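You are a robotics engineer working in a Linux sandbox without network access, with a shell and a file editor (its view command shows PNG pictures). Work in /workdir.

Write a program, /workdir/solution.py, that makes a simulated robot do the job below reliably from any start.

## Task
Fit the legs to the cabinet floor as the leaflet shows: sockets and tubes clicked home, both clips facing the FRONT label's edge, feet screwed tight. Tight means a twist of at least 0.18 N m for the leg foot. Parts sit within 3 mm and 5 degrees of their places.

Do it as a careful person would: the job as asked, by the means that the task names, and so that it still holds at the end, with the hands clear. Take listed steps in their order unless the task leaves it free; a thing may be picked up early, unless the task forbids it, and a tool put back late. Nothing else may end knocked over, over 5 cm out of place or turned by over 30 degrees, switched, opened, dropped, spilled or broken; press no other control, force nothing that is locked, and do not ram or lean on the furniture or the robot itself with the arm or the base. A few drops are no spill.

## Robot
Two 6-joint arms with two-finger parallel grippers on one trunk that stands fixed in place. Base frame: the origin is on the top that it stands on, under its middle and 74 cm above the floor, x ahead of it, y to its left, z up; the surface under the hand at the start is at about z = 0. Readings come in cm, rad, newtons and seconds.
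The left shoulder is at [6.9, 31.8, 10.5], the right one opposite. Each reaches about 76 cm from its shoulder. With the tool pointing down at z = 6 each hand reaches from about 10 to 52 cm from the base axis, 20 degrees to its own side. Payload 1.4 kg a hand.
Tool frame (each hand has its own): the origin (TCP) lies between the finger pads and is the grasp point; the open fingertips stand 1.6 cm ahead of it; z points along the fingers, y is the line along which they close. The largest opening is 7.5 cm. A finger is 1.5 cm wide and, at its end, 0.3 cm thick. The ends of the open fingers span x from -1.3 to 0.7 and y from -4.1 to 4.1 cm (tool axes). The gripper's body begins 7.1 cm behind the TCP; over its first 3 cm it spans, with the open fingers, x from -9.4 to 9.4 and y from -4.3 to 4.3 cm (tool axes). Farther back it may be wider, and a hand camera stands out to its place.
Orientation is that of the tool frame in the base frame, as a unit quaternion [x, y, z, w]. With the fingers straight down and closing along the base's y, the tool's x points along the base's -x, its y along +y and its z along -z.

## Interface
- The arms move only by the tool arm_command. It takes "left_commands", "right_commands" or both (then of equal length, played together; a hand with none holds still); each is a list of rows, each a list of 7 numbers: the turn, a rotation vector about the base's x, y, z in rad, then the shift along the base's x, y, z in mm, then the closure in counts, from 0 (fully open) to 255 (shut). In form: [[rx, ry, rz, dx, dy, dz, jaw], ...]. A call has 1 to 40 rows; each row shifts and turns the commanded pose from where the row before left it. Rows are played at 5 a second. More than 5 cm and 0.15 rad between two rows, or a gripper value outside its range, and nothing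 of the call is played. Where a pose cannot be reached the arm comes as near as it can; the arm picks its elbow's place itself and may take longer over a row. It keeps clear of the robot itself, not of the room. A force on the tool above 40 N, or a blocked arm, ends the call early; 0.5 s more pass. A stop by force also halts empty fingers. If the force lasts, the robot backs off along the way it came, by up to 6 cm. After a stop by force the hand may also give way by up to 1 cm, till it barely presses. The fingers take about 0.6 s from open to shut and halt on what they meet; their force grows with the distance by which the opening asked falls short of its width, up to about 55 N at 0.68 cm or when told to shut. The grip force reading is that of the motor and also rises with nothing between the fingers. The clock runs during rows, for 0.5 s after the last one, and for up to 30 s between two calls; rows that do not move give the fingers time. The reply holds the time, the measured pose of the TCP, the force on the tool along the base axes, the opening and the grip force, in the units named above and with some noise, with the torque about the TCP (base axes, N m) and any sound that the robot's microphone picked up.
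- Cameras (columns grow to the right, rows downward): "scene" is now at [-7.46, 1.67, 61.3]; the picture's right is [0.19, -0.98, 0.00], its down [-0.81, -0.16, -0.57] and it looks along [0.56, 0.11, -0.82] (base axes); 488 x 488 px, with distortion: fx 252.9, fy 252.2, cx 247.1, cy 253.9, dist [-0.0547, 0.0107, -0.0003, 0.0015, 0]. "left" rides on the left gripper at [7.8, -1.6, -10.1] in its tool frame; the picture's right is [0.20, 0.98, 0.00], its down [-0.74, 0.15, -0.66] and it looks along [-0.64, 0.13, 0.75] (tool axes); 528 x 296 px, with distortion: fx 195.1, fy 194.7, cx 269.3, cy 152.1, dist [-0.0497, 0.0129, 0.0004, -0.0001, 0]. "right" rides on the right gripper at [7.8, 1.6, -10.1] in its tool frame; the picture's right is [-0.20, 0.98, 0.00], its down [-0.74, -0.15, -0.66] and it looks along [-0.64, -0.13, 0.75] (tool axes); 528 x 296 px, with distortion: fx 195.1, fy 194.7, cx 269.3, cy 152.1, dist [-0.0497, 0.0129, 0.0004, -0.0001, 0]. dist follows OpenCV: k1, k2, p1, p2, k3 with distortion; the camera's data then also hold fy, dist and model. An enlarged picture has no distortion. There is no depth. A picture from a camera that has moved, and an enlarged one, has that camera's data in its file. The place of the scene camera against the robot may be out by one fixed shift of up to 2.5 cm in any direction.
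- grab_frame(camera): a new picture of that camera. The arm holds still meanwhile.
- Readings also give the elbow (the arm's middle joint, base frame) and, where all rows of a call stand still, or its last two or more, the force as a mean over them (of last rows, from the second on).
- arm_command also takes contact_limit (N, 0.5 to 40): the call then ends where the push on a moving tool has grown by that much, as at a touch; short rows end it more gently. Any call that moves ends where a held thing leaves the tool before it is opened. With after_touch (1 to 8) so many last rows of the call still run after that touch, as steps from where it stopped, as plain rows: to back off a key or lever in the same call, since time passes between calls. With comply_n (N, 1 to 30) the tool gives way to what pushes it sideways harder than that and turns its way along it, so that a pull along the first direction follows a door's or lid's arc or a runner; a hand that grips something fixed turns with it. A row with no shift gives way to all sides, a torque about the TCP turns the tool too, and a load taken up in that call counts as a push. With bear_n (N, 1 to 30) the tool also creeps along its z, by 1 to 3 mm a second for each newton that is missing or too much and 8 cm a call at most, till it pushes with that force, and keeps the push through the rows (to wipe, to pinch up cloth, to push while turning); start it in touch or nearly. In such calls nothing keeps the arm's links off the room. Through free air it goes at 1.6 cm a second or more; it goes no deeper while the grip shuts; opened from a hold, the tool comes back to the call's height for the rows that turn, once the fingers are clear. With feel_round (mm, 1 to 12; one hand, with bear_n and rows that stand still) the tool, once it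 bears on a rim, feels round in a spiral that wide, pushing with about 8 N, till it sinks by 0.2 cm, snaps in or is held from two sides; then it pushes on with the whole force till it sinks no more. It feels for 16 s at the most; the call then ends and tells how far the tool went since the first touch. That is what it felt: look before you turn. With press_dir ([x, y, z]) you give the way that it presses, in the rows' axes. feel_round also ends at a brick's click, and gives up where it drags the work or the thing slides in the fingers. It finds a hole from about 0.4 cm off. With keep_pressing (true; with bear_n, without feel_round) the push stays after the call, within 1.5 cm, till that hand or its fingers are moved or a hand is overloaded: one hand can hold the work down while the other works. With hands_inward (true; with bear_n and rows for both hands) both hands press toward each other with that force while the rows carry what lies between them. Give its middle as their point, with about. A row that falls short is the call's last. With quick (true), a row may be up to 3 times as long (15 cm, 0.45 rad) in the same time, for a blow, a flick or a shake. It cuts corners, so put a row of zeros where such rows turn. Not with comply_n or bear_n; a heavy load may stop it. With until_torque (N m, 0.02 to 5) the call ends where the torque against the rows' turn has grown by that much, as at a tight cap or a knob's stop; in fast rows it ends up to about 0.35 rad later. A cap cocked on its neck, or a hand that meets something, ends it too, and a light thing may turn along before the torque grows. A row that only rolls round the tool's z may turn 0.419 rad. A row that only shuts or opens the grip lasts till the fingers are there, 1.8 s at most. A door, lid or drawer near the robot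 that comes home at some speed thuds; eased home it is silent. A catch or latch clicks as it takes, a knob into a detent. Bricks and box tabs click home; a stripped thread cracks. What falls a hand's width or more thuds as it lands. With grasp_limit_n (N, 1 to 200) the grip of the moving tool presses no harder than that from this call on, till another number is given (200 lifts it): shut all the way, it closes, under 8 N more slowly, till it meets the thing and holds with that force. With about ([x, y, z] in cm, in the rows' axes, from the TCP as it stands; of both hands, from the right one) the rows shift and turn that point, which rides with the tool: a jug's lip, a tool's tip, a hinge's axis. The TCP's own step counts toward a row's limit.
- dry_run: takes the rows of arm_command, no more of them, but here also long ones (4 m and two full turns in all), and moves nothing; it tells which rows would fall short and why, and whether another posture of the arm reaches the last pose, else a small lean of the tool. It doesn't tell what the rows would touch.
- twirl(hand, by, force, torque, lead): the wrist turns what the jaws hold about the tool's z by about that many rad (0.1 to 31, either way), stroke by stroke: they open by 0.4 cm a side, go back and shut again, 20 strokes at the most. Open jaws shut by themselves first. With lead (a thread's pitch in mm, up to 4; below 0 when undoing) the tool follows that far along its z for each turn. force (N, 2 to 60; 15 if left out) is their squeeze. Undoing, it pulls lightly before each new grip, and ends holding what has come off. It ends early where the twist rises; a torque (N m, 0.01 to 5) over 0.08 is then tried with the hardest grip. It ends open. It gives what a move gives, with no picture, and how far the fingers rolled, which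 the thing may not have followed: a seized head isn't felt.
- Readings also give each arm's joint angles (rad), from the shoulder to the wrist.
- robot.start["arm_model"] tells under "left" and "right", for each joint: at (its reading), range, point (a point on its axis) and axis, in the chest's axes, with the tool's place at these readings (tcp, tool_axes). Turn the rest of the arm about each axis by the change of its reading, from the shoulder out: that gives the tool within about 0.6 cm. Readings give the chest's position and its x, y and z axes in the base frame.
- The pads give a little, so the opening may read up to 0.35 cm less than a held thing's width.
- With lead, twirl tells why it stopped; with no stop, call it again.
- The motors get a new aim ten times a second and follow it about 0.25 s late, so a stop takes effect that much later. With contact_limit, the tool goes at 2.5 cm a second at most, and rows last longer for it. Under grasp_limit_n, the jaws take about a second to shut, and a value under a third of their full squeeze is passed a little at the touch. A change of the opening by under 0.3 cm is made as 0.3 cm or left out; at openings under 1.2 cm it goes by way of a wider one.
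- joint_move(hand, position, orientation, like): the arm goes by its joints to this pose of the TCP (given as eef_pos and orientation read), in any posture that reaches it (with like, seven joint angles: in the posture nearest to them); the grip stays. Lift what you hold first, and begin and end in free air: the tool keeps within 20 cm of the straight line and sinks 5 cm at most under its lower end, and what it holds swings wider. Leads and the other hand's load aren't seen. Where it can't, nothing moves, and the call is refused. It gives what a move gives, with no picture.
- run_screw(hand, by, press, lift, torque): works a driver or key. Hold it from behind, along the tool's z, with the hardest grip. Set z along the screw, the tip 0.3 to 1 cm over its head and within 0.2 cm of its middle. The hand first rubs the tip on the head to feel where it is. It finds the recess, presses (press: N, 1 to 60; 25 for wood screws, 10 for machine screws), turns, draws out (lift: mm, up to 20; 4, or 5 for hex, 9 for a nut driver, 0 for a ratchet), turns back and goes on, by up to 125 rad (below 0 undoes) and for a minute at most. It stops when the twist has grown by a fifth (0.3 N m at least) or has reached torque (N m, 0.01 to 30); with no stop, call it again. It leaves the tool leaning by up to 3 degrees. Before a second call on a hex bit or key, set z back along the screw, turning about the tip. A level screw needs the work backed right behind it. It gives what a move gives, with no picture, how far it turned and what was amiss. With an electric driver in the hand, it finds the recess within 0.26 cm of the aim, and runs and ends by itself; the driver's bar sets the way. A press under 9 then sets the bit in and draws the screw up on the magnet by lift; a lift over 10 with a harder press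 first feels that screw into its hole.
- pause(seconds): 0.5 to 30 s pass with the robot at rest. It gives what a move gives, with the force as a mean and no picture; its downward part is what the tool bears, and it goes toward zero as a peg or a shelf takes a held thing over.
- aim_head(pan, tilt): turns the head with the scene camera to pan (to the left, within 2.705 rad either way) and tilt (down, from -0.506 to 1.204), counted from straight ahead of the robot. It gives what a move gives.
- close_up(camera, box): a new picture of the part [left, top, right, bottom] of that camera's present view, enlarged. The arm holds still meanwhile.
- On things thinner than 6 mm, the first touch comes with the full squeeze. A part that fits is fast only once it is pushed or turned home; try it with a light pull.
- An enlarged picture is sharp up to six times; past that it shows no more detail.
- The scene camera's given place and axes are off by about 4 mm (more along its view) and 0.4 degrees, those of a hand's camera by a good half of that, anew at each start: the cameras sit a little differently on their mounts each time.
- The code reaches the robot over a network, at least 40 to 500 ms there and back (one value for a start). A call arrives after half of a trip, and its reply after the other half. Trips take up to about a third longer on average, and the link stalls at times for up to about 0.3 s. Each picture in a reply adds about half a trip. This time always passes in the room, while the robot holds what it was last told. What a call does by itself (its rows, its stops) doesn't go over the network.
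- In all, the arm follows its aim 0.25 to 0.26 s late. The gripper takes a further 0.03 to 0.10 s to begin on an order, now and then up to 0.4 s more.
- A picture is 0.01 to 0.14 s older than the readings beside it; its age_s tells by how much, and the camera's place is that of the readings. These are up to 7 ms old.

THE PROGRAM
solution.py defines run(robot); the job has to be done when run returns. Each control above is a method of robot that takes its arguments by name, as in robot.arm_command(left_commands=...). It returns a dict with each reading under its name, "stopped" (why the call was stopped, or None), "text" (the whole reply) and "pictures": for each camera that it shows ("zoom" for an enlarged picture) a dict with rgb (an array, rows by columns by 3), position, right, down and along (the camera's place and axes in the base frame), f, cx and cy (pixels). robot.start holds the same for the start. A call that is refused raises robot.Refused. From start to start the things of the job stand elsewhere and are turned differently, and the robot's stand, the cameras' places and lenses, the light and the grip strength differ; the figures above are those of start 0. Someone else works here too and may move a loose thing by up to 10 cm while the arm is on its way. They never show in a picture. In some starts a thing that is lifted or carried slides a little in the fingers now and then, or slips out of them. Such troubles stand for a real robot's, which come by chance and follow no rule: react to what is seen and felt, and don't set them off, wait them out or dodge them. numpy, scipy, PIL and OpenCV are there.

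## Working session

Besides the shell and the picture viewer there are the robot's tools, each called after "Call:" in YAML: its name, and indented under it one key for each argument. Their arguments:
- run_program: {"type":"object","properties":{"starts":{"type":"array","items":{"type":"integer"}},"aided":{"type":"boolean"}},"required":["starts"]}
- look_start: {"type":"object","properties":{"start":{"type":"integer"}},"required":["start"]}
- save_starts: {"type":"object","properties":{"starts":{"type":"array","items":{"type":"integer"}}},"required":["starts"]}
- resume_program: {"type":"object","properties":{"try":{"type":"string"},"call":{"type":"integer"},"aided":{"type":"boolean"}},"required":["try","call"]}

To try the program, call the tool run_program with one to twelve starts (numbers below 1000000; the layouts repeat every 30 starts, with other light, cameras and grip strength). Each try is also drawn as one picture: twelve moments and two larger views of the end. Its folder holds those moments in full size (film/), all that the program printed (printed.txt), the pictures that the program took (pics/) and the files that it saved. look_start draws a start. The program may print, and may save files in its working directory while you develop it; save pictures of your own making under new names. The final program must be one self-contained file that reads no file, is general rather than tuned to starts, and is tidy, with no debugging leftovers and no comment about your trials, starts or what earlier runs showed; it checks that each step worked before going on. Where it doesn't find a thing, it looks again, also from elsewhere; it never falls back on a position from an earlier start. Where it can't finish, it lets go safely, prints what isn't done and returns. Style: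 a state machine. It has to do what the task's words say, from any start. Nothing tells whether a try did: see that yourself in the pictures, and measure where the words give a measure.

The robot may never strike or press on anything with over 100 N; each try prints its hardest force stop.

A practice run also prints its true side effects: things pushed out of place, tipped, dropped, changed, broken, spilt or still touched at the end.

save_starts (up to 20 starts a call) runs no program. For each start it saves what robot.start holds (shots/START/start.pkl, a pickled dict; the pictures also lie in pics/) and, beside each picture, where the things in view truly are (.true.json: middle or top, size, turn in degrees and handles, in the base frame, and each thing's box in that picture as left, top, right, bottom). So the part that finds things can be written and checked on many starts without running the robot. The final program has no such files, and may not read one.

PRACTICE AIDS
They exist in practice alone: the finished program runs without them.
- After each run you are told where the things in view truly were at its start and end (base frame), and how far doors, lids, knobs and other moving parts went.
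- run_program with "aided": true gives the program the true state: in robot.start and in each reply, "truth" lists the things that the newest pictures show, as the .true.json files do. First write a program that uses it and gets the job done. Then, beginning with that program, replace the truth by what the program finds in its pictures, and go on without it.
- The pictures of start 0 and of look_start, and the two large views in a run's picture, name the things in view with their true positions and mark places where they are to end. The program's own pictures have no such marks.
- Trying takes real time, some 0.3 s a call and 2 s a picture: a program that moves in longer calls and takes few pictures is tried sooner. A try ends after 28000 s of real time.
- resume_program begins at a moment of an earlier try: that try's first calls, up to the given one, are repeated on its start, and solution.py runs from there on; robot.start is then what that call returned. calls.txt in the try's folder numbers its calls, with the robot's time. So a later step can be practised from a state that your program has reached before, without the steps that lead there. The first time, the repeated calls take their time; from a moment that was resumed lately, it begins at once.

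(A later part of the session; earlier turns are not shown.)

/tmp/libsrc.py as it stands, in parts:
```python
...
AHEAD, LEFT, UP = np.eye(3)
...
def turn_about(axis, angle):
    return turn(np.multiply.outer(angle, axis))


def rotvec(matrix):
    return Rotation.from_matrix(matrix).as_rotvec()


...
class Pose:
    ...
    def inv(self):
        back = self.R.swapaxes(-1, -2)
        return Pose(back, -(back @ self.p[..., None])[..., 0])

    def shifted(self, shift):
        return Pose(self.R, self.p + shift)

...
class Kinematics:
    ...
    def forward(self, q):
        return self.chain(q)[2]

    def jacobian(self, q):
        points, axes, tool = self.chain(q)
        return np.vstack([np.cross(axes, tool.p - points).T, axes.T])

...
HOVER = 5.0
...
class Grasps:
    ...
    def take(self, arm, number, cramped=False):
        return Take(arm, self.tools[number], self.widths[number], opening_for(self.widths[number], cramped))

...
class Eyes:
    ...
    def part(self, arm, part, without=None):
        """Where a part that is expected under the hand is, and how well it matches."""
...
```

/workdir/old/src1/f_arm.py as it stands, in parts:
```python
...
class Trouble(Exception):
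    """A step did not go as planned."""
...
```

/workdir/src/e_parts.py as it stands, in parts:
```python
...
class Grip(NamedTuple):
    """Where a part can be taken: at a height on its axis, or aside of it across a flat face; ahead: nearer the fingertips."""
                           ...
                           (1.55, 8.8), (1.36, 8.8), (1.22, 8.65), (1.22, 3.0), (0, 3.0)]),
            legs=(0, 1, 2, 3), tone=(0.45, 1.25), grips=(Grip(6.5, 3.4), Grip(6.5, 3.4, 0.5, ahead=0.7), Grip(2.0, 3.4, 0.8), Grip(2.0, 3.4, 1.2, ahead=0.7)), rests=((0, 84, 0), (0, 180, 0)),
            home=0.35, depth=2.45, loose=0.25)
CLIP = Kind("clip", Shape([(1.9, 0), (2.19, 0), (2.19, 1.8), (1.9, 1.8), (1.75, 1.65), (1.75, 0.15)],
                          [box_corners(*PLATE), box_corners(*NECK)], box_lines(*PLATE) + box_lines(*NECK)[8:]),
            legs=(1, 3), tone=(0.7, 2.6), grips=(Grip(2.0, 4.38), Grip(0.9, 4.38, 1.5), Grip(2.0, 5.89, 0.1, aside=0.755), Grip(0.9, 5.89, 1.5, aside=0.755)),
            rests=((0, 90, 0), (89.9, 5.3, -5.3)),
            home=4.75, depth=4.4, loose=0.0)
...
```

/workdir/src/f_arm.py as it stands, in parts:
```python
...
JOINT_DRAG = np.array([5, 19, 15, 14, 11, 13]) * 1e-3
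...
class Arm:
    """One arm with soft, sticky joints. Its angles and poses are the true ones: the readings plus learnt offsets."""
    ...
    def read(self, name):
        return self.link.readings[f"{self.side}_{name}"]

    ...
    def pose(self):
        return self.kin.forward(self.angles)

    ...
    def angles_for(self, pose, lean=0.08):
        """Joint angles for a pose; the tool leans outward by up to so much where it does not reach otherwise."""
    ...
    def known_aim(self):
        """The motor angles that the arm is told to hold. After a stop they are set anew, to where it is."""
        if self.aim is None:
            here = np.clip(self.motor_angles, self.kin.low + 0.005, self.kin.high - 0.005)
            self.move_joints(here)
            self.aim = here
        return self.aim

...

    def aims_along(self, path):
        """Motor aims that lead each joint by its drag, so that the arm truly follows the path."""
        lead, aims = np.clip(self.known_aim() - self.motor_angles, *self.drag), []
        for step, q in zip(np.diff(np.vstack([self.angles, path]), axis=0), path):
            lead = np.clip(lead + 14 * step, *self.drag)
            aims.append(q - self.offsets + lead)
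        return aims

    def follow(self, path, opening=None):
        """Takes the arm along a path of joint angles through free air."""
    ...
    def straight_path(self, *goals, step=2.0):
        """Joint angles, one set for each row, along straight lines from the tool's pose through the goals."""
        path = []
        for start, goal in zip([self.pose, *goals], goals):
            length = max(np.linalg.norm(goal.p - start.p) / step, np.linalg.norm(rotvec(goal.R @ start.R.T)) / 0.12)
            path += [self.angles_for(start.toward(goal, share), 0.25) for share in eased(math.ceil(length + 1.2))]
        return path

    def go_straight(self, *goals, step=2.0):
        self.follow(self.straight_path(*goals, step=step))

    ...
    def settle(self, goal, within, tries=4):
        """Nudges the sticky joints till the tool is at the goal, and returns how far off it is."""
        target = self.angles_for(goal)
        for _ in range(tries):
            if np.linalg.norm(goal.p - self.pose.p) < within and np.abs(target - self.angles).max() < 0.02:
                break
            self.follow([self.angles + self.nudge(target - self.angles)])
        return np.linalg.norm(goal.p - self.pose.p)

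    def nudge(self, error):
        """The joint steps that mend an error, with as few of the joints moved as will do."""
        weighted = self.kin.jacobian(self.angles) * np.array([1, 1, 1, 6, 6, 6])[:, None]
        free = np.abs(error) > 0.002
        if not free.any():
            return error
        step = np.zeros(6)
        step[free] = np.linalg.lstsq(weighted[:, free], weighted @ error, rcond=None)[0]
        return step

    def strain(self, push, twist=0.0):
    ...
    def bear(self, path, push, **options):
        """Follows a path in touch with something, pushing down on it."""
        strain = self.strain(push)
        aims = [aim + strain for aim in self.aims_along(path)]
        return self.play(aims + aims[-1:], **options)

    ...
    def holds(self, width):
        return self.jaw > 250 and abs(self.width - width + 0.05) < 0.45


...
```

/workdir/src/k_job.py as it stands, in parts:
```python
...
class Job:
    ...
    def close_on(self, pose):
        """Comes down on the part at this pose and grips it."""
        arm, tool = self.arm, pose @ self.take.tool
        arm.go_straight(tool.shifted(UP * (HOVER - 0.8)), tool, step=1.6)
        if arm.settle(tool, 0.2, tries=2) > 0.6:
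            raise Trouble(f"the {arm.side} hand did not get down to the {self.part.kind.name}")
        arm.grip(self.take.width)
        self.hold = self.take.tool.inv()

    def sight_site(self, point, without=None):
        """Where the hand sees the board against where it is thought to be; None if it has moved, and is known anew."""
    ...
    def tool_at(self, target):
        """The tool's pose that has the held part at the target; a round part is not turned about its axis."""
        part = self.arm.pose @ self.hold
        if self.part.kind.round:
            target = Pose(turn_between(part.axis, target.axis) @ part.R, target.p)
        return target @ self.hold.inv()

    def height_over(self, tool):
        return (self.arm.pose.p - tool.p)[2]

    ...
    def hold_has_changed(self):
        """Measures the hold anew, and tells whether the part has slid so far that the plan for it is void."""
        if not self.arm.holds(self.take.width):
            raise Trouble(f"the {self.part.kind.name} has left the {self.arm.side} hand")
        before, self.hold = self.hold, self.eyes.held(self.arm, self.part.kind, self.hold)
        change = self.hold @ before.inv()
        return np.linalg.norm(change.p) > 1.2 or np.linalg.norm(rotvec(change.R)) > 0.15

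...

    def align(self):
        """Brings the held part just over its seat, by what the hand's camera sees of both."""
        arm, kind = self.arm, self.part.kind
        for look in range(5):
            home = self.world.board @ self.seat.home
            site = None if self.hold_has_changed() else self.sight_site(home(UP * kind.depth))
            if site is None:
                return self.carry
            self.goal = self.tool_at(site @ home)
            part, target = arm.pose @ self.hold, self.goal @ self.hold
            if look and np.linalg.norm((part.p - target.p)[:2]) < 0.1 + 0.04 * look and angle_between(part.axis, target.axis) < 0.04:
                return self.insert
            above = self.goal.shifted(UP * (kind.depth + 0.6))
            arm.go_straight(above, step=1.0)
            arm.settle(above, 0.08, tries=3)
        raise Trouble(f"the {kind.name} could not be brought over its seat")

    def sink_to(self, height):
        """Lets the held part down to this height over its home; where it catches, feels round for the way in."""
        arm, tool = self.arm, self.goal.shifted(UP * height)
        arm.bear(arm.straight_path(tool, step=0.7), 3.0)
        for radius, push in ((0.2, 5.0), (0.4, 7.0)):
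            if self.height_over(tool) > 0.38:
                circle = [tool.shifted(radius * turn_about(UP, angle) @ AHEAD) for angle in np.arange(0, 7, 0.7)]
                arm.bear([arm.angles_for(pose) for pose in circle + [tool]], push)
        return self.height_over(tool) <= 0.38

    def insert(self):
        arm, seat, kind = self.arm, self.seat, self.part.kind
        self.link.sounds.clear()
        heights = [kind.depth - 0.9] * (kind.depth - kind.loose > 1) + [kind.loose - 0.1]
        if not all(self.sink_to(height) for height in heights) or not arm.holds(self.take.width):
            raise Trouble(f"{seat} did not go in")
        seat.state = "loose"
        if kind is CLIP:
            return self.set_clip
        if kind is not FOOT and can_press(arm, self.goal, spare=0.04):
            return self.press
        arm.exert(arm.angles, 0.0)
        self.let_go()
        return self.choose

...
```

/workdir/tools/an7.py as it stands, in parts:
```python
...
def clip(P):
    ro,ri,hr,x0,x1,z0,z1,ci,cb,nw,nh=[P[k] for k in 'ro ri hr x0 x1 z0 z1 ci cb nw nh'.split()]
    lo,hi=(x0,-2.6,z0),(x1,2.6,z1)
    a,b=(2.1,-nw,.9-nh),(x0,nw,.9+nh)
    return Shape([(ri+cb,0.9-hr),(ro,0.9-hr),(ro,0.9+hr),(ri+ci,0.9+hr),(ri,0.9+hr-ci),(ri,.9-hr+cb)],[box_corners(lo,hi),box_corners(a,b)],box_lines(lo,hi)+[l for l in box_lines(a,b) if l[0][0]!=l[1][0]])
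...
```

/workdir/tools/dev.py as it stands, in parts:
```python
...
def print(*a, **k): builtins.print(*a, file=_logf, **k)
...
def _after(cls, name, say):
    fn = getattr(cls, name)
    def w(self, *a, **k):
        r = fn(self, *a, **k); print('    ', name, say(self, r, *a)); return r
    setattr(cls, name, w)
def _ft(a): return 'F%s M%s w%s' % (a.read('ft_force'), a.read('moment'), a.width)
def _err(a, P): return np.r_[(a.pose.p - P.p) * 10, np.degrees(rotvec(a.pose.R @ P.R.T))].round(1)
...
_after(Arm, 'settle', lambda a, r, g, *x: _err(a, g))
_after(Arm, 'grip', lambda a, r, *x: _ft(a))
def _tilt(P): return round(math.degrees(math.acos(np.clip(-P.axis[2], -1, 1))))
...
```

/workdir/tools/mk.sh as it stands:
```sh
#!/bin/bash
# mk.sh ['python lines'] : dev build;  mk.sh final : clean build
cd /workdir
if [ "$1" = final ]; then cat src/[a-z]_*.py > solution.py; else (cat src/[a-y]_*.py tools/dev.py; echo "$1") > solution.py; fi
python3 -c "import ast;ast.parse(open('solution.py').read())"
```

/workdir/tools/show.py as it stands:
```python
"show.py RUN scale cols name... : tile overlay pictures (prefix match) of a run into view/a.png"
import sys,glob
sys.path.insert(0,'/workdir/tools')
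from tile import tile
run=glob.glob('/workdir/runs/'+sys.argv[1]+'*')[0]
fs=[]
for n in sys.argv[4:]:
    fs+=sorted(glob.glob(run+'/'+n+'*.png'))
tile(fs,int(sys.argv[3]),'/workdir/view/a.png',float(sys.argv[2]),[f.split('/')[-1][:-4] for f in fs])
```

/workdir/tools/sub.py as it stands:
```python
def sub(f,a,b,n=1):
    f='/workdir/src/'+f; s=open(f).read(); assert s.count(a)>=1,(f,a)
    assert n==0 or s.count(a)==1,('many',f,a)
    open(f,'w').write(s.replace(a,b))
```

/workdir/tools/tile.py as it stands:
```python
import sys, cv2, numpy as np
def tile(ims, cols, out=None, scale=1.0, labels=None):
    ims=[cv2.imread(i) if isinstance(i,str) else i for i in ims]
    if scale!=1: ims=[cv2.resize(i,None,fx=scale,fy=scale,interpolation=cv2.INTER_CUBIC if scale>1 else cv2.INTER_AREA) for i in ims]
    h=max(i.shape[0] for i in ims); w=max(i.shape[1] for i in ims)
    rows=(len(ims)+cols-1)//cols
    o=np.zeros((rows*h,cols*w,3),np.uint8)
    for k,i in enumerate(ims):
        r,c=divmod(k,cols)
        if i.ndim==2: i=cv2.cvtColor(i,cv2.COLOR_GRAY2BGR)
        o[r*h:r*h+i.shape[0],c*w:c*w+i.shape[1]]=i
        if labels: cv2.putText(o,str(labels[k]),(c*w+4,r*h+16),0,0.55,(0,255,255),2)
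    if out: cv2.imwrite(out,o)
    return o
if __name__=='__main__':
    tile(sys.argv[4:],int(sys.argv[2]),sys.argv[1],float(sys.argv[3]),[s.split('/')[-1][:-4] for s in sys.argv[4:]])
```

Call:
resume_program:
  try: "022_start1"
  call: 145

```text
start 1: the program ran to its end; ended at 290 s after 20 calls; force stops 0; side effects: cab socket3 is still touched; picture: runs/024_start1/film.png
truly, at the start (base frame, cm): cabinet floor middle [32.0, -19.0, 1.1], turned -90.0 degrees; toe kick clip middle [42.4, 10.3, 0.9], turned 61.0 degrees; toe kick clip middle [53.5, 19.7, 0.9], turned -142.0 degrees; leg socket middle [15.9, 11.9, 1.9], turned 129.0 degrees; leg tube middle [24.1, -47.1, 4.4], turned -77.0 degrees; leg foot middle [18.2, -64.0, 2.3], turned 167.0 degrees; leg socket middle [19.9, 23.3, 1.9], turned -104.0 degrees; leg tube middle [32.4, -45.6, 4.4], turned -110.0 degrees; leg foot middle [38.6, -73.5, 2.3], turned 11.0 degrees; leg socket middle [27.1, 9.1, 1.9], turned -85.0 degrees; leg tube middle [39.5, -47.2, 4.4], turned -90.0 degrees; leg foot middle [57.5, -56.6, 2.3], turned -163.0 degrees; leg socket middle [30.2, 21.9, 1.9], turned -117.0 degrees; leg tube middle [51.8, -45.4, 4.4], turned -80.0 degrees; leg foot middle [8.7, -44.2, 2.3], turned -53.0 degrees; foot holder middle [34.5, -58.5, 1.1], turned -90.0 degrees
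truly, at the end (base frame, cm): cabinet floor middle [32.0, -19.0, 1.1], turned -90.0 degrees; leg socket middle [40.0, -33.5, 3.0], turned 39.0 degrees; leg tube middle [24.1, -47.1, 4.4], turned -77.0 degrees; leg foot middle [18.2, -64.0, 2.3], turned 167.0 degrees; leg socket middle [24.5, -4.5, 3.0], turned -133.0 degrees; leg tube middle [32.4, -45.6, 4.4], turned -110.0 degrees; leg foot middle [38.6, -73.5, 2.3], turned 11.0 degrees; leg socket middle [23.9, -33.0, 5.5], turned 171.0 degrees; leg tube middle [39.5, -47.2, 4.4], turned -90.0 degrees; leg foot middle [57.5, -56.6, 2.3], turned -163.0 degrees; leg socket middle [40.0, -4.5, 3.0], turned -102.0 degrees; leg tube middle [51.8, -45.4, 4.4], turned -80.0 degrees; leg foot middle [8.7, -44.2, 2.3], turned -53.0 degrees; foot holder middle [34.5, -58.5, 1.1], turned -90.0 degrees; leg leaflet middle [58.9, -19.9, 13.3], turned -88.0 degrees
t=290 setbacks 0 fast 3
```

```bash
cd /workdir; cat runs/024*/log.txt
```

```text
     settle [-0.8 -0.2 -2.3  0.2  0.8 -0.3]
settled 237.1 [-0.8 -0.2 -2.3  0.2  0.8 -0.3] lag [  7.   4.  12. -10.  -1. -16.] F[-0.6, -0.1, 2.4] M[-0.01, 0.09, -0.09] w4.17
1.2 238.3 [-0.4 -0.5  0.4 -0.1 -0.1 -0.1] lag [  7. -16.  14. -13.  -1. -12.] F[2.7, -2.4, 2.6] M[0.03, 0.05, -0.05] w4.17
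0.9 239.6 [-0.8  0.1 -0.5 -0.1  0.3 -0. ] lag [  3.  10.  14. -14.  -3. -14.] F[-0.7, -0.9, 3.9] M[0.07, 0.01, -0.06] w4.17
0.6 240.9 [-0.9 -0.4  2.5 -0.   0.3 -0.1] lag [ -5.  10.  25. -29. -11. -15.] F[0.1, -0.6, 7.9] M[0.06, 0.04, -0.06] w4.17
0.6 242.3 [-0.9 -0.5  2.5 -0.   0.3 -0.2] lag [ -4.  10.  25. -28.  -9. -15.] F[0.2, 0.7, 8.1] M[0.03, 0.04, -0.08] w4.17
      ~ 154 259.4 arm_command None the right tool went since the first touch: [0.1, -0.08, 0.02]
felt 259.4 [ 4.7 -2.   8.4  1.1  1.8  0.4] lag False F[-2.7, 4.0, 8.9] M[-0.03, 0.08, -0.07] w4.17
aim 260.5 [ 4.7 -1.7  9.   1.1  1.8  0.6] lag [-2.  1.  2. -3.  0.  2.] F[0.5, -0.2, 2.2] M[0.0, -0.03, -0.01] w4.17
     settle [ 0.5 -0.2  0.5 -0.1 -0.1  0.1]
settled 264.9 [ 0.5 -0.2  0.5 -0.1 -0.1  0.1] lag [  6. -14.  17. -13.  10. -14.] F[4.0, -1.4, 1.5] M[0.07, 0.05, -0.04] w4.17
1.2 266.2 [-1.7  0.2 -1.8  0.   0.3  0.2] lag [  6.  12.   9. -12.  10. -12.] F[0.0, -0.5, 3.0] M[0.08, 0.04, -0.06] w4.17
0.9 267.5 [-0.7  0.6 -0.6  0.1  0.5  0. ] lag [  4.   6.  16. -17.  10.  15.] F[-0.9, -2.7, 4.4] M[0.13, 0.03, 0.14] w4.17
0.6 268.8 [-1.2 -0.5  2.9 -0.1 -0.2 -0.1] lag [ -2.  -5.  19. -27.  10. -10.] F[3.3, 0.4, 5.5] M[-0.02, 0.15, -0.02] w4.17
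0.6 270.1 [-1.3  0.6  2.6 -0.1 -0.1  0.2] lag [  5.  24.  19. -29.  10. -10.] F[-1.8, -1.0, 7.9] M[0.19, 0.2, -0.02] w4.17
      ~ 163 287.1 arm_command None the right tool went since the first touch: [-0.09, 0.16, 0.06]
felt 287.1 [-5.   6.2  8.7 -1.6 -1.9  1.7] lag False F[-1.7, -2.8, 11.9] M[0.11, 0.28, 0.13] w4.17
aim 288.3 [-4.2  5.5  9.5 -1.7 -2.1  1.6] lag [ 1.  0.  3.  0. -2.  0.] F[-0.1, -0.2, 1.1] M[0.01, 0.12, 0.01] w4.17
END t=290 setbacks 0 cpu 1
```

```bash
cd /workdir; python3 - <<'E'
import sys; sys.path.insert(0,'tools')
from sub import sub
s=open('src/k_job.py').read()
a=s.index('    def align(self):'); b=s.index('        seat.state = "loose"\n        if kind is CLIP')
s=s[:a]+'''    def align(self):
        """Brings the held part over its seat, by what the hand's camera sees of both."""
        arm, kind = self.arm, self.part.kind
        for _ in range(4):
            home = self.world.board @ self.seat.home
            site = None if self.hold_has_changed() else self.sight_site(home(UP * kind.depth))
            if site is None:
                return self.carry
            self.goal = self.tool_at(site @ home)
            error = self.goal @ arm.pose.inv()
            near = np.linalg.norm((self.goal.p - arm.pose.p)[:2]) < 0.5 and np.linalg.norm(rotvec(error.R)) < 0.04
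            arm.go_straight(self.goal.shifted(UP * (kind.depth + 0.9)), step=1.0)
            if near:
                return self.insert
        raise Trouble(f"the {kind.name} could not be brought over its seat")

    def enter(self, goal):
        """Lowers the held part in small steps, each mending the last one's error; tells whether it found the way in."""
        arm, kind = self.arm, self.part.kind
        way_in = min(1.0, kind.depth - kind.loose)
        inside = goal.shifted(UP * (kind.depth - way_in))
        arm.step_to(goal.shifted(UP * (kind.depth + 0.5)))
        for _ in range(4):
            arm.step_to(goal.shifted(UP * (kind.depth + 0.2)))
            if np.linalg.norm((arm.pose.p - goal.p)[:2]) < 0.13:
                break
        for share in (0.2, 0.6, 1.0):
            arm.step_to(goal.shifted(UP * (kind.depth - share * way_in)))
        if self.height_over(inside) > 0.45 * way_in:
            arm.bear([arm.angles_for(inside)] * 2, 4.0)
        return self.height_over(inside) <= 0.45 * way_in

    def slide_down(self):
        """Slides a part that has found the way in down to where it rests, wiggling it if it sticks."""
        arm, rest = self.arm, self.goal.shifted(UP * (self.part.kind.loose - 0.1))
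        if self.height_over(rest) > 0.38:
            arm.bear(arm.straight_path(rest, step=0.7), 2.0)
        for radius, push in ((0.2, 5.0), (0.4, 8.0)):
            if self.height_over(rest) > 0.38:
                circle = [rest.shifted(radius * turn_about(UP, angle) @ AHEAD) for angle in np.arange(0, 7, 0.7)]
                arm.bear([arm.angles_for(pose) for pose in circle + [rest]], push)
        return self.height_over(rest) <= 0.38

    def insert(self):
        arm, seat, kind = self.arm, self.seat, self.part.kind
        self.link.sounds.clear()
        asides = [np.zeros(3)] + [0.33 * turn_about(UP, angle) @ AHEAD for angle in np.radians([0, 180, 60, 240, 120, 300])]
        self.goal = next(filter(self.enter, map(self.goal.shifted, asides)), None)
        if self.goal is None or not self.slide_down() or not arm.holds(self.take.width):
            raise Trouble(f"{seat} did not go in")
'''+s[b:]
open('src/k_job.py','w').write(s)
sub('f_arm.py','''            self.follow([self.angles + self.nudge(target - self.angles)])
        return np.linalg.norm(goal.p - self.pose.p)

    def nudge(self, error):
        """The joint steps that mend an error, with as few of the joints moved as will do."""
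        weighted = self.kin.jacobian(self.angles) * np.array([1, 1, 1, 6, 6, 6])[:, None]
        free = np.abs(error) > 0.002
        if not free.any():
            return error
        step = np.zeros(6)
        step[free] = np.linalg.lstsq(weighted[:, free], weighted @ error, rcond=None)[0]
        return step
''','''            self.step_to(goal)
        return np.linalg.norm(goal.p - self.pose.p)

    def step_to(self, goal):
        """Makes one small step to the goal, with as few of the joints moved as will do."""
        error = self.angles_for(goal) - self.angles
        weighted = self.kin.jacobian(self.angles) * np.array([1, 1, 1, 6, 6, 6])[:, None]
        step, free = np.zeros(6), np.abs(error) > min(0.002, np.abs(error).max() / 2)
        step[free] = np.linalg.lstsq(weighted[:, free], weighted @ error, rcond=None)[0]
        self.follow([self.angles + step])
''')
s=open('tools/dev.py').read()
s=s.replace("_after(Arm, 'grip'","_after(Job, 'enter', lambda j, r, g: '%s %s %s' % (r, _err(j.arm, g), _ft(j.arm)))\n_after(Arm, 'grip'")
open('tools/dev.py','w').write(s)
E
tools/mk.sh "RESUME='022_start1/s0135.pkl';SAVE=1;STOP=lambda j,n: j.setbacks>1"
```

```text
(no output)
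```

Call:
resume_program:
  try: "022_start1"
  call: 135
  aided: true

```text
start 1: the program ran to its end; ended at 472 s after 154 calls; force stops 0; side effects: none; picture: runs/025_start1/film.png
truly, at the start (base frame, cm): cabinet floor middle [32.0, -19.0, 1.1], turned -90.0 degrees; toe kick clip middle [42.4, 10.3, 0.9], turned 61.0 degrees; toe kick clip middle [53.5, 19.7, 0.9], turned -142.0 degrees; leg socket middle [15.9, 11.9, 1.9], turned 129.0 degrees; leg tube middle [24.1, -47.1, 4.4], turned -77.0 degrees; leg foot middle [18.2, -64.0, 2.3], turned 167.0 degrees; leg socket middle [19.9, 23.3, 1.9], turned -104.0 degrees; leg tube middle [32.4, -45.6, 4.4], turned -110.0 degrees; leg foot middle [38.6, -73.5, 2.3], turned 11.0 degrees; leg socket middle [27.1, 9.1, 1.9], turned -85.0 degrees; leg tube middle [39.5, -47.2, 4.4], turned -90.0 degrees; leg foot middle [57.5, -56.6, 2.3], turned -163.0 degrees; leg socket middle [30.2, 21.9, 1.9], turned -117.0 degrees; leg tube middle [51.8, -45.4, 4.4], turned -80.0 degrees; leg foot middle [8.7, -44.2, 2.3], turned -53.0 degrees; foot holder middle [34.5, -58.5, 1.1], turned -90.0 degrees
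truly, at the end (base frame, cm): cabinet floor middle [32.0, -19.0, 1.1], turned -90.0 degrees; toe kick clip middle [42.4, 10.3, 0.9], turned 61.0 degrees; toe kick clip middle [53.5, 19.7, 0.9], turned -142.0 degrees; leg socket middle [40.0, -33.5, 3.0], turned 39.0 degrees; leg tube middle [40.0, -33.5, 6.8], turned -33.0 degrees; leg foot middle [18.2, -64.0, 2.3], turned 167.0 degrees; leg socket middle [24.5, -4.5, 3.0], turned -133.0 degrees; leg tube middle [24.5, -4.5, 6.8], turned -20.0 degrees; leg foot middle [38.6, -73.5, 2.3], turned 11.0 degrees; leg socket middle [24.5, -33.5, 3.0], turned 170.0 degrees; leg tube middle [40.0, -4.5, 6.8], turned -30.0 degrees; leg foot middle [57.5, -56.6, 2.3], turned -163.0 degrees; leg socket middle [40.0, -4.5, 3.0], turned -102.0 degrees; leg tube middle [24.5, -33.5, 6.8], turned -43.0 degrees; foot holder middle [34.5, -58.5, 1.1], turned -90.0 degrees; mailer leaflet middle [81.6, -4.5, 13.3], turned 90.0 degrees
t=472 setbacks 2 fast 8
```

```bash
cd /workdir; cat runs/025*/log.txt
```

```text
[135] t=222 ALIGN 
     held m0.65 n426 [-0.5  0.1 -2.7 -0.  -0.1  0. ] (1) f001
     site m0.83 n376 [-1.4 -4.1 -0.2 -0.2  0.3 -0.3] (1) f002
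[139] t=226 INSERT true off [ 1.  4. 34.] thought [-1.1  0.5 15.4] yaw 170.0
     enter True [ 0.4 -0.3  2.4  0.2  0.2 -0.3] F[4.4, 1.1, 1.2] M[-0.07, 0.08, 0.06] w4.17
[144] t=232 PRESS 
     exert (20,) [-1.7  0.1 -0.7  0.1  0.4 -0.1] F[-0.3, 0.0, 18.2] M[0.06, 0.23, -0.01] w4.17
      ~ 146 235.1 arm_command None heard: snap
     exert (28,) [-2.6  0.9 -3.8  0.2  0.9 -0. ] F[1.6, 0.1, 22.7] M[0.02, 0.39, 0.0] w4.17
     exert (0.0,) [ 0.1  0.7 -0.4  0.1  0.   0. ] F[1.4, -0.3, 0.0] M[0.02, 0.17, 0.04] w4.17
[149] t=240 PICK right the back left tube at [ 50.5 -45.4   4.4] tilt 0 grasp 20 w3.4 tool 20 stand None
     part m0.71 n290 [ 2.8 -1.8  3.2  0.1 -0.3  0. ] (1) f003
     settle [-0.5  1.3 -5.1  0.2  0.5  0.1]
Setback: the right hand closed to 3.83 cm, not to 3.4 cm
[155] t=252 RECOVER 
[157] t=256 SURVEY 
[183] t=283 TAKE_STOCK 
     board [ 30.96 -19.01   2.  ] -0.007 leaflet [ 48.77 -20.54   0.  ] holder [ 33.32 -58.39   2.2 ]
      [('tube', 22.9, -46.9, 0, 0.83), ('clip', 53.1, 19.4, 0, 0.82), ('tube', 31.2, -45.5, 0, 0.82), ('tube', 50.6, -45.2, 0, 0.78), ('tube', 38.3, -47.1, 0, 0.77), ('foot', 7.6, -43.8, 0, 0.69), ('foot', 56.0, -56.6, 0, 0.64), ('clip', 41.8, 9.9, 0, 0.64), ('foot', 16.9, -63.8, 0, 0.63), ('foot', 37.2, -73.3, 0, 0.63)] cpu 14.1
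[183] t=283 PICK right the back left tube at [ 38.3 -47.1   4.4] tilt 0 grasp 10 w3.4 tool 10 stand None
     part m0.74 n294 [ 1.7 -4.9  1.1 -0.5 -0.2 -0. ] (1) f004
     settle [ 0.5  0.5  1.6 -0.  -0.3  0. ]
     grip F[1.1, 0.4, 3.9] M[0.08, 0.1, -0.06] w3.3
[192] t=315 CARRY 
[193] t=319 ALIGN 
     held m0.69 n283 [ 2.1  0.1  1.9  0.2  0.7 -0. ] (1) f005
     site m0.74 n472 [ 2.   0.2  1.2  0.2  0.2 -0.1] (1) f006
     held m0.70 n284 [ 0.1  0.1 -0.  -0.   0.1  0. ] (1) f007
     site m0.72 n477 [ 2.   0.3  2.4  0.4  0.1 -0.1] (1) f008
[201] t=326 INSERT true off [ 1.  0. 31.] thought [-0.3  0.1 28.1] yaw -30.0
     enter True [-0.1  0.3 11.  -0.4  0.6  0.1] F[7.6, 6.4, 2.3] M[-0.06, 0.04, -0.08] w3.3
     bear (2.0,) [-0.3 -0.3  0.5 -0.1  0.   0. ] F[6.9, 5.9, 4.5] M[-0.04, 0.11, 0.0] w3.3
[207] t=334 PRESS 
      ~ 208 335.8 arm_command None heard: snap
     exert (20,) [-1.7  0.3 -3.3 -0.2  0.4  0.2] F[2.7, 2.9, 20.2] M[-0.54, 0.28, 0.0] w3.3
     exert (0.0,) [-0.5 -0.1  0.8  0.1 -0.   0.1] F[3.3, 3.1, 1.5] M[-0.33, 0.06, 0.0] w3.3
[211] t=341 PICK right the front left tube at [ 31.2 -45.5   4.4] tilt 0 grasp 10 w3.4 tool 10 stand None
     part m0.78 n298 [ 0.4 -2.3  0.8 -0.2  0.   0. ] (1) f009
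     settle [ 0.5  0.  -0.3  0.   0.2  0.3]
     grip F[-1.3, 0.1, 3.8] M[0.01, 0.08, -0.03] w3.25
[216] t=352 CARRY 
[217] t=357 ALIGN 
     held m0.70 n267 [ 0.6  0.   0.3 -0.3  0.1  0. ] (1) f010
     site m0.73 n834 [-0.7  2.1  1.   0.3 -0.2  0.1] (1) f011
[221] t=360 INSERT true off [-1.  1. 44.] thought [ 0.6 -0.1 32.4] yaw -21.0
     enter True [-0.4  0.2 14.8 -0.  -0.   0.2] F[0.1, 1.0, 1.5] M[-0.03, 0.12, -0.07] w3.25
     bear (2.0,) [ 0.6 -0.9 -0.4 -0.5  0.3 -0.2] F[1.0, 1.7, 8.3] M[-0.05, 0.11, 0.07] w3.25
[227] t=369 PRESS 
     exert (20,) [-1.2 -1.1 -0.6 -0.6  0.7 -0. ] F[1.6, 1.9, 19.8] M[-0.19, 0.15, -0.01] w3.25
      ~ 229 371.8 arm_command None heard: snap
     exert (28,) [-2.4 -2.3 -4.1 -0.8  0.9  0. ] F[0.3, 0.2, 25.5] M[-0.16, 0.18, 0.0] w3.25
     exert (0.0,) [-0.1 -0.3  0.6 -0.2  0.3 -0. ] F[-1.0, 0.4, -1.3] M[0.04, 0.1, -0.06] w3.25
[232] t=377 PICK right the back right tube at [ 22.9 -46.9   4.4] tilt 0 grasp 10 w3.4 tool 10 stand None
     part m0.78 n293 [-0.4 -3.5  1.  -0.3  0.1  0. ] (1) f012
     settle [ 0.3 -0.4 -0.7  0.3  0.3  0.1]
     grip F[0.1, 1.2, 2.9] M[0.04, 0.02, -0.1] w3.3
[237] t=388 CARRY 
[238] t=391 ALIGN 
     held m0.70 n271 [ 0.5  0.1 -0.3  0.1 -0.  -0. ] (1) f013
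     site m0.73 n505 [ 1.7  0.2  0.4 -0.2  0.2 -0. ] (1) f014
[242] t=395 INSERT true off [-2.  2. 44.] thought [-0.1 -0.7 32.7] yaw -33.0
     enter True [-0.6  0.4 11.6  0.1  0.1  0.2] F[0.9, -0.5, 1.9] M[-0.03, 0.04, -0.1] w3.3
     bear (2.0,) [-1.2 -1.  -1.1 -0.1  0.2 -0.2] F[1.2, -0.1, 5.9] M[0.05, 0.08, 0.1] w3.3
[248] t=404 PRESS 
     exert (20,) [-1.7  0.4 -1.1  0.   0.3 -0.1] F[-0.3, 0.2, 17.3] M[0.06, 0.18, 0.0] w3.3
      ~ 250 406.8 arm_command None heard: snap
     exert (28,) [-3.   0.5 -4.4  0.1  0.8 -0.1] F[-1.2, -1.0, 24.7] M[0.24, 0.21, 0.0] w3.3
     exert (0.0,) [-0.8  0.2  0.4 -0.   0.1  0.1] F[0.9, -0.1, 0.3] M[0.13, -0.05, 0.01] w3.3
[253] t=412 PICK right the front right tube at [ 50.6 -45.2   4.4] tilt 0 grasp 20 w3.4 tool 20 stand None
     part m0.72 n293 [ 3.2 -1.3  5.2 -0.  -0.5 -0. ] (1) f015
     settle [-0.5  0.5 -5.1  0.2  0.5  0.6]
     grip F[8.8, -1.9, 0.7] M[-0.03, 0.0, -0.06] w3.3
[260] t=425 CARRY 
[261] t=428 ALIGN 
     held m0.65 n274 [-0.3  0.  -1.8  0.2 -0.2 -0.1] (1) f016
     site m0.70 n1107 [1.7 3.7 1.7 0.2 0.1 0.2] (1) f017
     held m0.66 n271 [ 0.   0.  -0.1 -0.1  0.1  0. ] (1) f018
     site m0.70 n1122 [0.3 3.7 0.8 0.2 0.3 0.1] (1) f019
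[269] t=436 INSERT true off [ 0.  0. 34.] thought [-0.4 -0.5 35.9] yaw -43.0
     enter True [ 0.5 -0.7 15.6 -0.  -0.3 -0.2] F[2.1, -1.2, 2.3] M[-0.06, 0.07, 0.01] w3.3
     bear (2.0,) [ 0.3  0.3 -0.6  0.   0.3  0. ] F[-0.1, -1.5, 5.3] M[-0.04, 0.03, 0.03] w3.3
[275] t=444 PRESS 
      ~ 276 446.0 arm_command None heard: snap
     exert (20,) [-1.3 -0.5 -2.1 -0.3  0.7 -0.1] F[-0.4, -3.6, 17.5] M[0.1, 0.1, 0.02] w3.3
     exert (0.0,) [ 0.1 -0.2 -0.7 -0.   0.3 -0.1] F[-0.5, -0.8, 1.3] M[0.11, -0.39, 0.03] w3.3
[279] t=451 PICK left the front left clip at [53.1 19.4  0.9] tilt 0 grasp 20 w4.4 tool 20 stand None
     part m0.76 n320 [-3.7 -2.   0.6 -0.5 -0.4  0.9] (1) f020
     settle [-7.1  1.6 -1.2  0.4  1.8  0.5]
Setback: the left hand did not get down to the clip
[287] t=468 RECOVER 
END t=472 setbacks 2 cpu 25
```

```bash
cd /workdir; cat > /tmp/x.py <<'E'
_after(Arm,'follow',lambda a,r,p,*x:'n%d %s lag %s q %s %s | %s'%(len(p),_err(a,a.kin.forward(p[-1])),(1000*(a.aim-a.motor_angles)).round(0),(1000*(a.angles-p[-1])).round(0),_ft(a),(1000*a.drag).round(0).tolist()))
RESUME='025_start1/s0279.pkl';STOP=lambda j,n: j.setbacks>1 or n=='pick'
E
tools/mk.sh "$(cat /tmp/x.py)"
```

```text
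(no output)
```

Call:
resume_program:
  try: "025_start1"
  call: 279

```text
start 1: the program ran to its end; ended at 472 s after 10 calls; force stops 0; side effects: none; picture: runs/026_start1/film.png
truly, at the start (base frame, cm): cabinet floor middle [32.0, -19.0, 1.1], turned -90.0 degrees; toe kick clip middle [42.4, 10.3, 0.9], turned 61.0 degrees; toe kick clip middle [53.5, 19.7, 0.9], turned -142.0 degrees; leg socket middle [15.9, 11.9, 1.9], turned 129.0 degrees; leg tube middle [24.1, -47.1, 4.4], turned -77.0 degrees; leg foot middle [18.2, -64.0, 2.3], turned 167.0 degrees; leg socket middle [19.9, 23.3, 1.9], turned -104.0 degrees; leg tube middle [32.4, -45.6, 4.4], turned -110.0 degrees; leg foot middle [38.6, -73.5, 2.3], turned 11.0 degrees; leg socket middle [27.1, 9.1, 1.9], turned -85.0 degrees; leg tube middle [39.5, -47.2, 4.4], turned -90.0 degrees; leg foot middle [57.5, -56.6, 2.3], turned -163.0 degrees; leg socket middle [30.2, 21.9, 1.9], turned -117.0 degrees; leg tube middle [51.8, -45.4, 4.4], turned -80.0 degrees; leg foot middle [8.7, -44.2, 2.3], turned -53.0 degrees; foot holder middle [34.5, -58.5, 1.1], turned -90.0 degrees
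truly, at the end (base frame, cm): cabinet floor middle [32.0, -19.0, 1.1], turned -90.0 degrees; toe kick clip middle [42.4, 10.3, 0.9], turned 61.0 degrees; toe kick clip middle [53.5, 19.7, 0.9], turned -142.0 degrees; leg socket middle [40.0, -33.5, 3.0], turned 39.0 degrees; leg tube middle [40.0, -33.5, 6.8], turned -33.0 degrees; leg foot middle [18.2, -64.0, 2.3], turned 167.0 degrees; leg socket middle [24.5, -4.5, 3.0], turned -133.0 degrees; leg tube middle [24.5, -4.5, 6.8], turned -20.0 degrees; leg foot middle [38.6, -73.5, 2.3], turned 11.0 degrees; leg socket middle [24.5, -33.5, 3.0], turned 170.0 degrees; leg tube middle [40.0, -4.5, 6.8], turned -30.0 degrees; leg foot middle [57.5, -56.6, 2.3], turned -163.0 degrees; leg socket middle [40.0, -4.5, 3.0], turned -102.0 degrees; leg tube middle [24.5, -33.5, 6.8], turned -43.0 degrees; foot holder middle [34.5, -58.5, 1.1], turned -90.0 degrees; mailer leaflet middle [81.6, -4.5, 13.3], turned 90.0 degrees
t=471 setbacks 2 fast 8
```

```bash
cd /workdir; cat runs/026*/log.txt
```

```text
[279] t=451 PICK left the front left clip at [53.1 19.4  0.9] tilt 0 grasp 20 w4.4 tool 20 stand None
     follow n16 [ 1.8 -1.2 -5.1  0.7  0.5  0.3] lag [ -8.  -3. -32.  -8.  13.  18.] q [ 1. 10. 11. -6. -3. -3.] F[0.0, 0.7, -3.3] M[0.09, 0.04, 0.1] w5.8 | [[-7.0, -16.0, -22.0, -12.0, -13.0, -18.0], [5.0, 11.0, 13.0, 14.0, 11.0, 16.0]]
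     follow n14 [ 0.3  0.3  3.9  0.1 -0.1 -0.2] lag [-7. 11.  4. -2. 15. 11.] q [  0.   4. -22.  18.  -1.   3.] F[-5.1, 1.2, -1.1] M[0.08, -0.01, 0.08] w6.95 | [[-7.0, -14.0, -15.0, -17.0, -13.0, -11.0], [8.0, 14.0, 14.0, 13.0, 14.0, 14.0]]
     part m0.78 n321 [-4.3 -2.7  0.1 -0.5 -0.3  0.5] (1) f001
     follow n7 [-5.8  0.5 -1.4  0.4  1.7  0.3] lag [ -5.   8.  23. -46.  16.  -3.] q [-2.  7. -8. 30. -2. -8.] F[7.3, -0.1, 6.5] M[0.11, -0.04, 0.02] w6.94 | [[-7.0, -14.0, -15.0, -19.0, -13.0, -11.0], [8.0, 12.0, 16.0, 13.0, 14.0, 14.0]]
     follow n1 [-5.3  1.  -0.7  0.2  1.3  0.3] lag [ -5. -13.  15. -38. -13.  19.] q [ 0. -0.  2. 20. -0. -5.] F[9.9, -1.5, 4.0] M[0.03, 0.04, 0.04] w6.94 | [[-7.0, -14.0, -15.0, -20.0, -13.0, -11.0], [8.0, 12.0, 16.0, 13.0, 14.0, 14.0]]
     follow n1 [-5.8  1.5 -1.1  0.4  1.4  0.3] lag [ -5. -13.  13. -41.  -7.  19.] q [ 0.  0.  2. 21. -2. -5.] F[5.6, 0.1, 2.0] M[-0.03, 0.05, 0.03] w6.95 | [[-7.0, -14.0, -15.0, -20.0, -13.0, -11.0], [8.0, 12.0, 16.0, 13.0, 14.0, 14.0]]
     settle [-5.8  1.4 -1.3  0.6  1.3  0.3]
Setback: the left hand did not get down to the clip
[287] t=468 RECOVER 
     follow n5 [-0.2  0.  -3.  -0.   0.   0. ] lag [ -5. -11. -31.  27.  -5.  13.] q [  0.  -3.  16. -14.   0.   0.] F[-3.1, 0.7, -2.8] M[-0.04, -0.06, 0.05] w6.95 | [[-7.0, -14.0, -17.0, -20.0, -13.0, -11.0], [8.0, 12.0, 16.0, 16.0, 14.0, 14.0]]
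END t=471 setbacks 2 cpu 1
```

```bash
cd /workdir; python3 - <<'E'
import sys; sys.path.insert(0,'tools')
from sub import sub
sub('f_arm.py','''    def aims_along(self, path):
        """Motor aims that lead each joint by its drag, so that the arm truly follows the path."""
        lead, aims = np.clip(self.known_aim() - self.motor_angles, *self.drag), []
        for step, q in zip(np.diff(np.vstack([self.angles, path]), axis=0), path):
            lead = np.clip(lead + 14 * step, *self.drag)
''','''    def aims_along(self, path):
        """Motor aims that lead each joint by its drag, so that the arm truly follows the path.
        In a single step, a joint that has lagged by more than that keeps its longer lead."""
        lead, aims = self.known_aim() - self.motor_angles, []
        lagged = np.clip(lead, -3 * JOINT_DRAG, 3 * JOINT_DRAG) * (len(path) == 1)
        drag = np.minimum(self.drag[0], lagged), np.maximum(self.drag[1], lagged)
        for step, q in zip(np.diff(np.vstack([self.angles, path]), axis=0), path):
            lead = np.clip(np.clip(lead, *drag) + 14 * step, *drag)
''')
sub('k_job.py','''        arm.go_straight(tool.shifted(UP * (HOVER - 0.8)), tool, step=1.6)
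        if arm.settle(tool, 0.2, tries=2) > 0.6:
''','''        arm.go_straight(tool.shifted(UP * (HOVER - 0.8)), tool.shifted(UP * 0.6), step=1.6)
        arm.settle(tool.shifted(UP * 0.4), 0.35, tries=2)
        if arm.settle(tool, 0.18, tries=3) > 0.6:
''')
sub('k_job.py','''        for share in (0.2, 0.6, 1.0):
            arm.step_to(goal.shifted(UP * (kind.depth - share * way_in)))
''','''        for share in (0.2, 0.6, 1.0):
            level = goal.shifted(UP * (kind.depth - share * way_in))
            arm.step_to(level)
            if self.height_over(level) > 0.3:
                break
''')
sub('e_parts.py','Grip(6.5, 3.4), Grip(6.5, 3.4, 0.5, ahead=0.7)','Grip(7.0, 3.4), Grip(6.6, 3.4, 0.5, ahead=0.7)')
sub('e_parts.py','grips=(Grip(2.0, 4.38), Grip(0.9, 4.38, 1.5), Grip(2.0, 5.89, 0.1, aside=0.755)','grips=(Grip(2.2, 4.38), Grip(0.9, 4.38, 1.5), Grip(2.2, 5.89, 0.1, aside=0.755)')
s=open('tools/dev.py').read()
s=s.replace("_after(Arm, 'grip'","""_follow = Arm.follow; _dragf = open('drag.txt', 'w', buffering=1)
def _f(a, path, opening=None):
    before = a.angles; _follow(a, path, opening); e = np.vstack([before, path])[-4:]
    builtins.print(int(a.side == 'left'), len(path), int(a.jaw > 250), *np.r_[a.angles, e[-1] - e[0], a.angles - before, a.aim - a.motor_angles, a.angles - path[-1]].round(4), file=_dragf)
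Arm.follow = _f
_after(Arm, 'grip'""")
open('tools/dev.py','w').write(s)
E
tools/mk.sh "RESUME='025_start1/s0279.pkl';AS='choose';SAVE=1;STOP=lambda j,n: j.setbacks>2"
```

```text
(no output)
```

Call:
resume_program:
  try: "025_start1"
  call: 279
  aided: true

```text
start 1: the program ran to its end; ended at 585 s after 50 calls; force stops 0; side effects: cab clip1 is still touched; picture: runs/027_start1/film.png
truly, at the start (base frame, cm): cabinet floor middle [32.0, -19.0, 1.1], turned -90.0 degrees; toe kick clip middle [42.4, 10.3, 0.9], turned 61.0 degrees; toe kick clip middle [53.5, 19.7, 0.9], turned -142.0 degrees; leg socket middle [15.9, 11.9, 1.9], turned 129.0 degrees; leg tube middle [24.1, -47.1, 4.4], turned -77.0 degrees; leg foot middle [18.2, -64.0, 2.3], turned 167.0 degrees; leg socket middle [19.9, 23.3, 1.9], turned -104.0 degrees; leg tube middle [32.4, -45.6, 4.4], turned -110.0 degrees; leg foot middle [38.6, -73.5, 2.3], turned 11.0 degrees; leg socket middle [27.1, 9.1, 1.9], turned -85.0 degrees; leg tube middle [39.5, -47.2, 4.4], turned -90.0 degrees; leg foot middle [57.5, -56.6, 2.3], turned -163.0 degrees; leg socket middle [30.2, 21.9, 1.9], turned -117.0 degrees; leg tube middle [51.8, -45.4, 4.4], turned -80.0 degrees; leg foot middle [8.7, -44.2, 2.3], turned -53.0 degrees; foot holder middle [34.5, -58.5, 1.1], turned -90.0 degrees
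truly, at the end (base frame, cm): cabinet floor middle [32.0, -19.0, 1.1], turned -90.0 degrees; toe kick clip middle [23.9, -33.3, 21.3], turned -78.0 degrees; toe kick clip middle [23.7, -4.5, 7.7], turned -90.0 degrees; leg socket middle [40.0, -33.5, 3.0], turned 39.0 degrees; leg tube middle [40.0, -33.5, 6.8], turned -33.0 degrees; leg foot middle [18.2, -64.0, 2.3], turned 167.0 degrees; leg socket middle [24.5, -4.5, 3.0], turned -133.0 degrees; leg tube middle [24.5, -4.5, 6.8], turned -20.0 degrees; leg foot middle [38.6, -73.5, 2.3], turned 11.0 degrees; leg socket middle [24.5, -33.5, 3.0], turned 170.0 degrees; leg tube middle [40.0, -4.5, 6.8], turned -30.0 degrees; leg foot middle [57.5, -56.6, 2.3], turned -163.0 degrees; leg socket middle [40.0, -4.5, 3.0], turned -102.0 degrees; leg tube middle [24.5, -33.5, 6.8], turned -43.0 degrees; leg foot middle [8.7, -44.2, 2.3], turned -53.0 degrees; foot holder middle [34.5, -58.5, 1.1], turned -90.0 degrees
t=584 setbacks 3 fast 9
```

```bash
cd /workdir; cat runs/027*/log.txt
```

```text
[279] t=451 PICK left the front left clip at [53.1 19.4  0.9] tilt 0 grasp 20 w4.4 tool 20 stand None
     part m0.77 n320 [-4.  -2.1 -0.3 -0.3 -0.3  0.4] (1) f001
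     settle [ 0.4  0.7 -2.4  0.   0.3  0.2]
     settle [-0.9  0.  -0.5  0.   0.2  0.1]
     grip F[-1.2, 1.0, -2.8] M[0.01, -0.11, 0.0] w4.11
[292] t=476 CARRY 
[293] t=479 ALIGN 
     held m0.70 n345 [-1.9  0.8 -1.9  0.4  1.  -0.3] (2) f002
     site m0.80 n1107 [ 2.8  2.4  3.7  0.2  0.  -0. ] (1) f003
[297] t=483 INSERT true off [-3. -3. 60.] thought [ 1.   0.4 50.9] yaw -90.0
     enter True [ 0.8 -0.1 31.9 -0.1 -0.1  0.3] F[2.7, -6.4, 2.8] M[0.1, 0.02, -0.04] w4.11
     bear (2.0,) [-2.2 -1.3 -0.9  0.1  0.3 -0.6] F[0.8, 0.2, 6.1] M[0.04, 0.07, 0.06] w4.11
[303] t=492 SET_CLIP 
     bear (6.0,) [ 0.   0.4 -1.2  0.2  0.2 -0. ] F[1.0, -3.6, 3.6] M[-0.12, 0.07, -0.11] w4.11
     exert (0.0,) [ 0.3 -0.8  0.6 -0.2 -0.1  0.1] F[0.0, 0.0, 0.5] M[-0.01, 0.01, 0.04] w4.11
     site m0.70 n1595 [3.1 1.7 0.9 0.2 0.2 0.1] (1) f004
     seated m0.67 n273 [ 0.2 -0.1 -0.7 -0.1  0.4 -1.4] (5) f005
[310] t=499 PICK right the front right clip at [41.8  9.9  0.9] tilt 0 grasp 28 w5.9 tool 28 stand None
     part m0.70 n340 [-1.5  2.6  4.6  0.1  0.   3.5] (1) f006
     settle [ 0.1 -0.2 -2.1 -0.3  0.1  0. ]
     settle [-0.4 -0.8 -1.2 -0.4  0.2  0. ]
     grip F[7.4, 9.5, 1.7] M[-0.04, 0.03, 0.12] w5.88
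[319] t=522 CARRY 
[320] t=528 ALIGN 
     held m0.66 n161 [-19.6   6.5   0.4   5.8  19.2   6.7] (2) f007
[321] t=528 CARRY 
Setback: there is no place to set the clip down
[321] t=528 RECOVER 
[325] t=556 CARRY 
Setback: there is no place to set the clip down
[325] t=556 RECOVER 
END t=584 setbacks 3 cpu 51
```

```bash
cd /workdir; python3 tools/show.py 027 1.4 2 f002 f005 f006 f007
```

```text
(no output)
```

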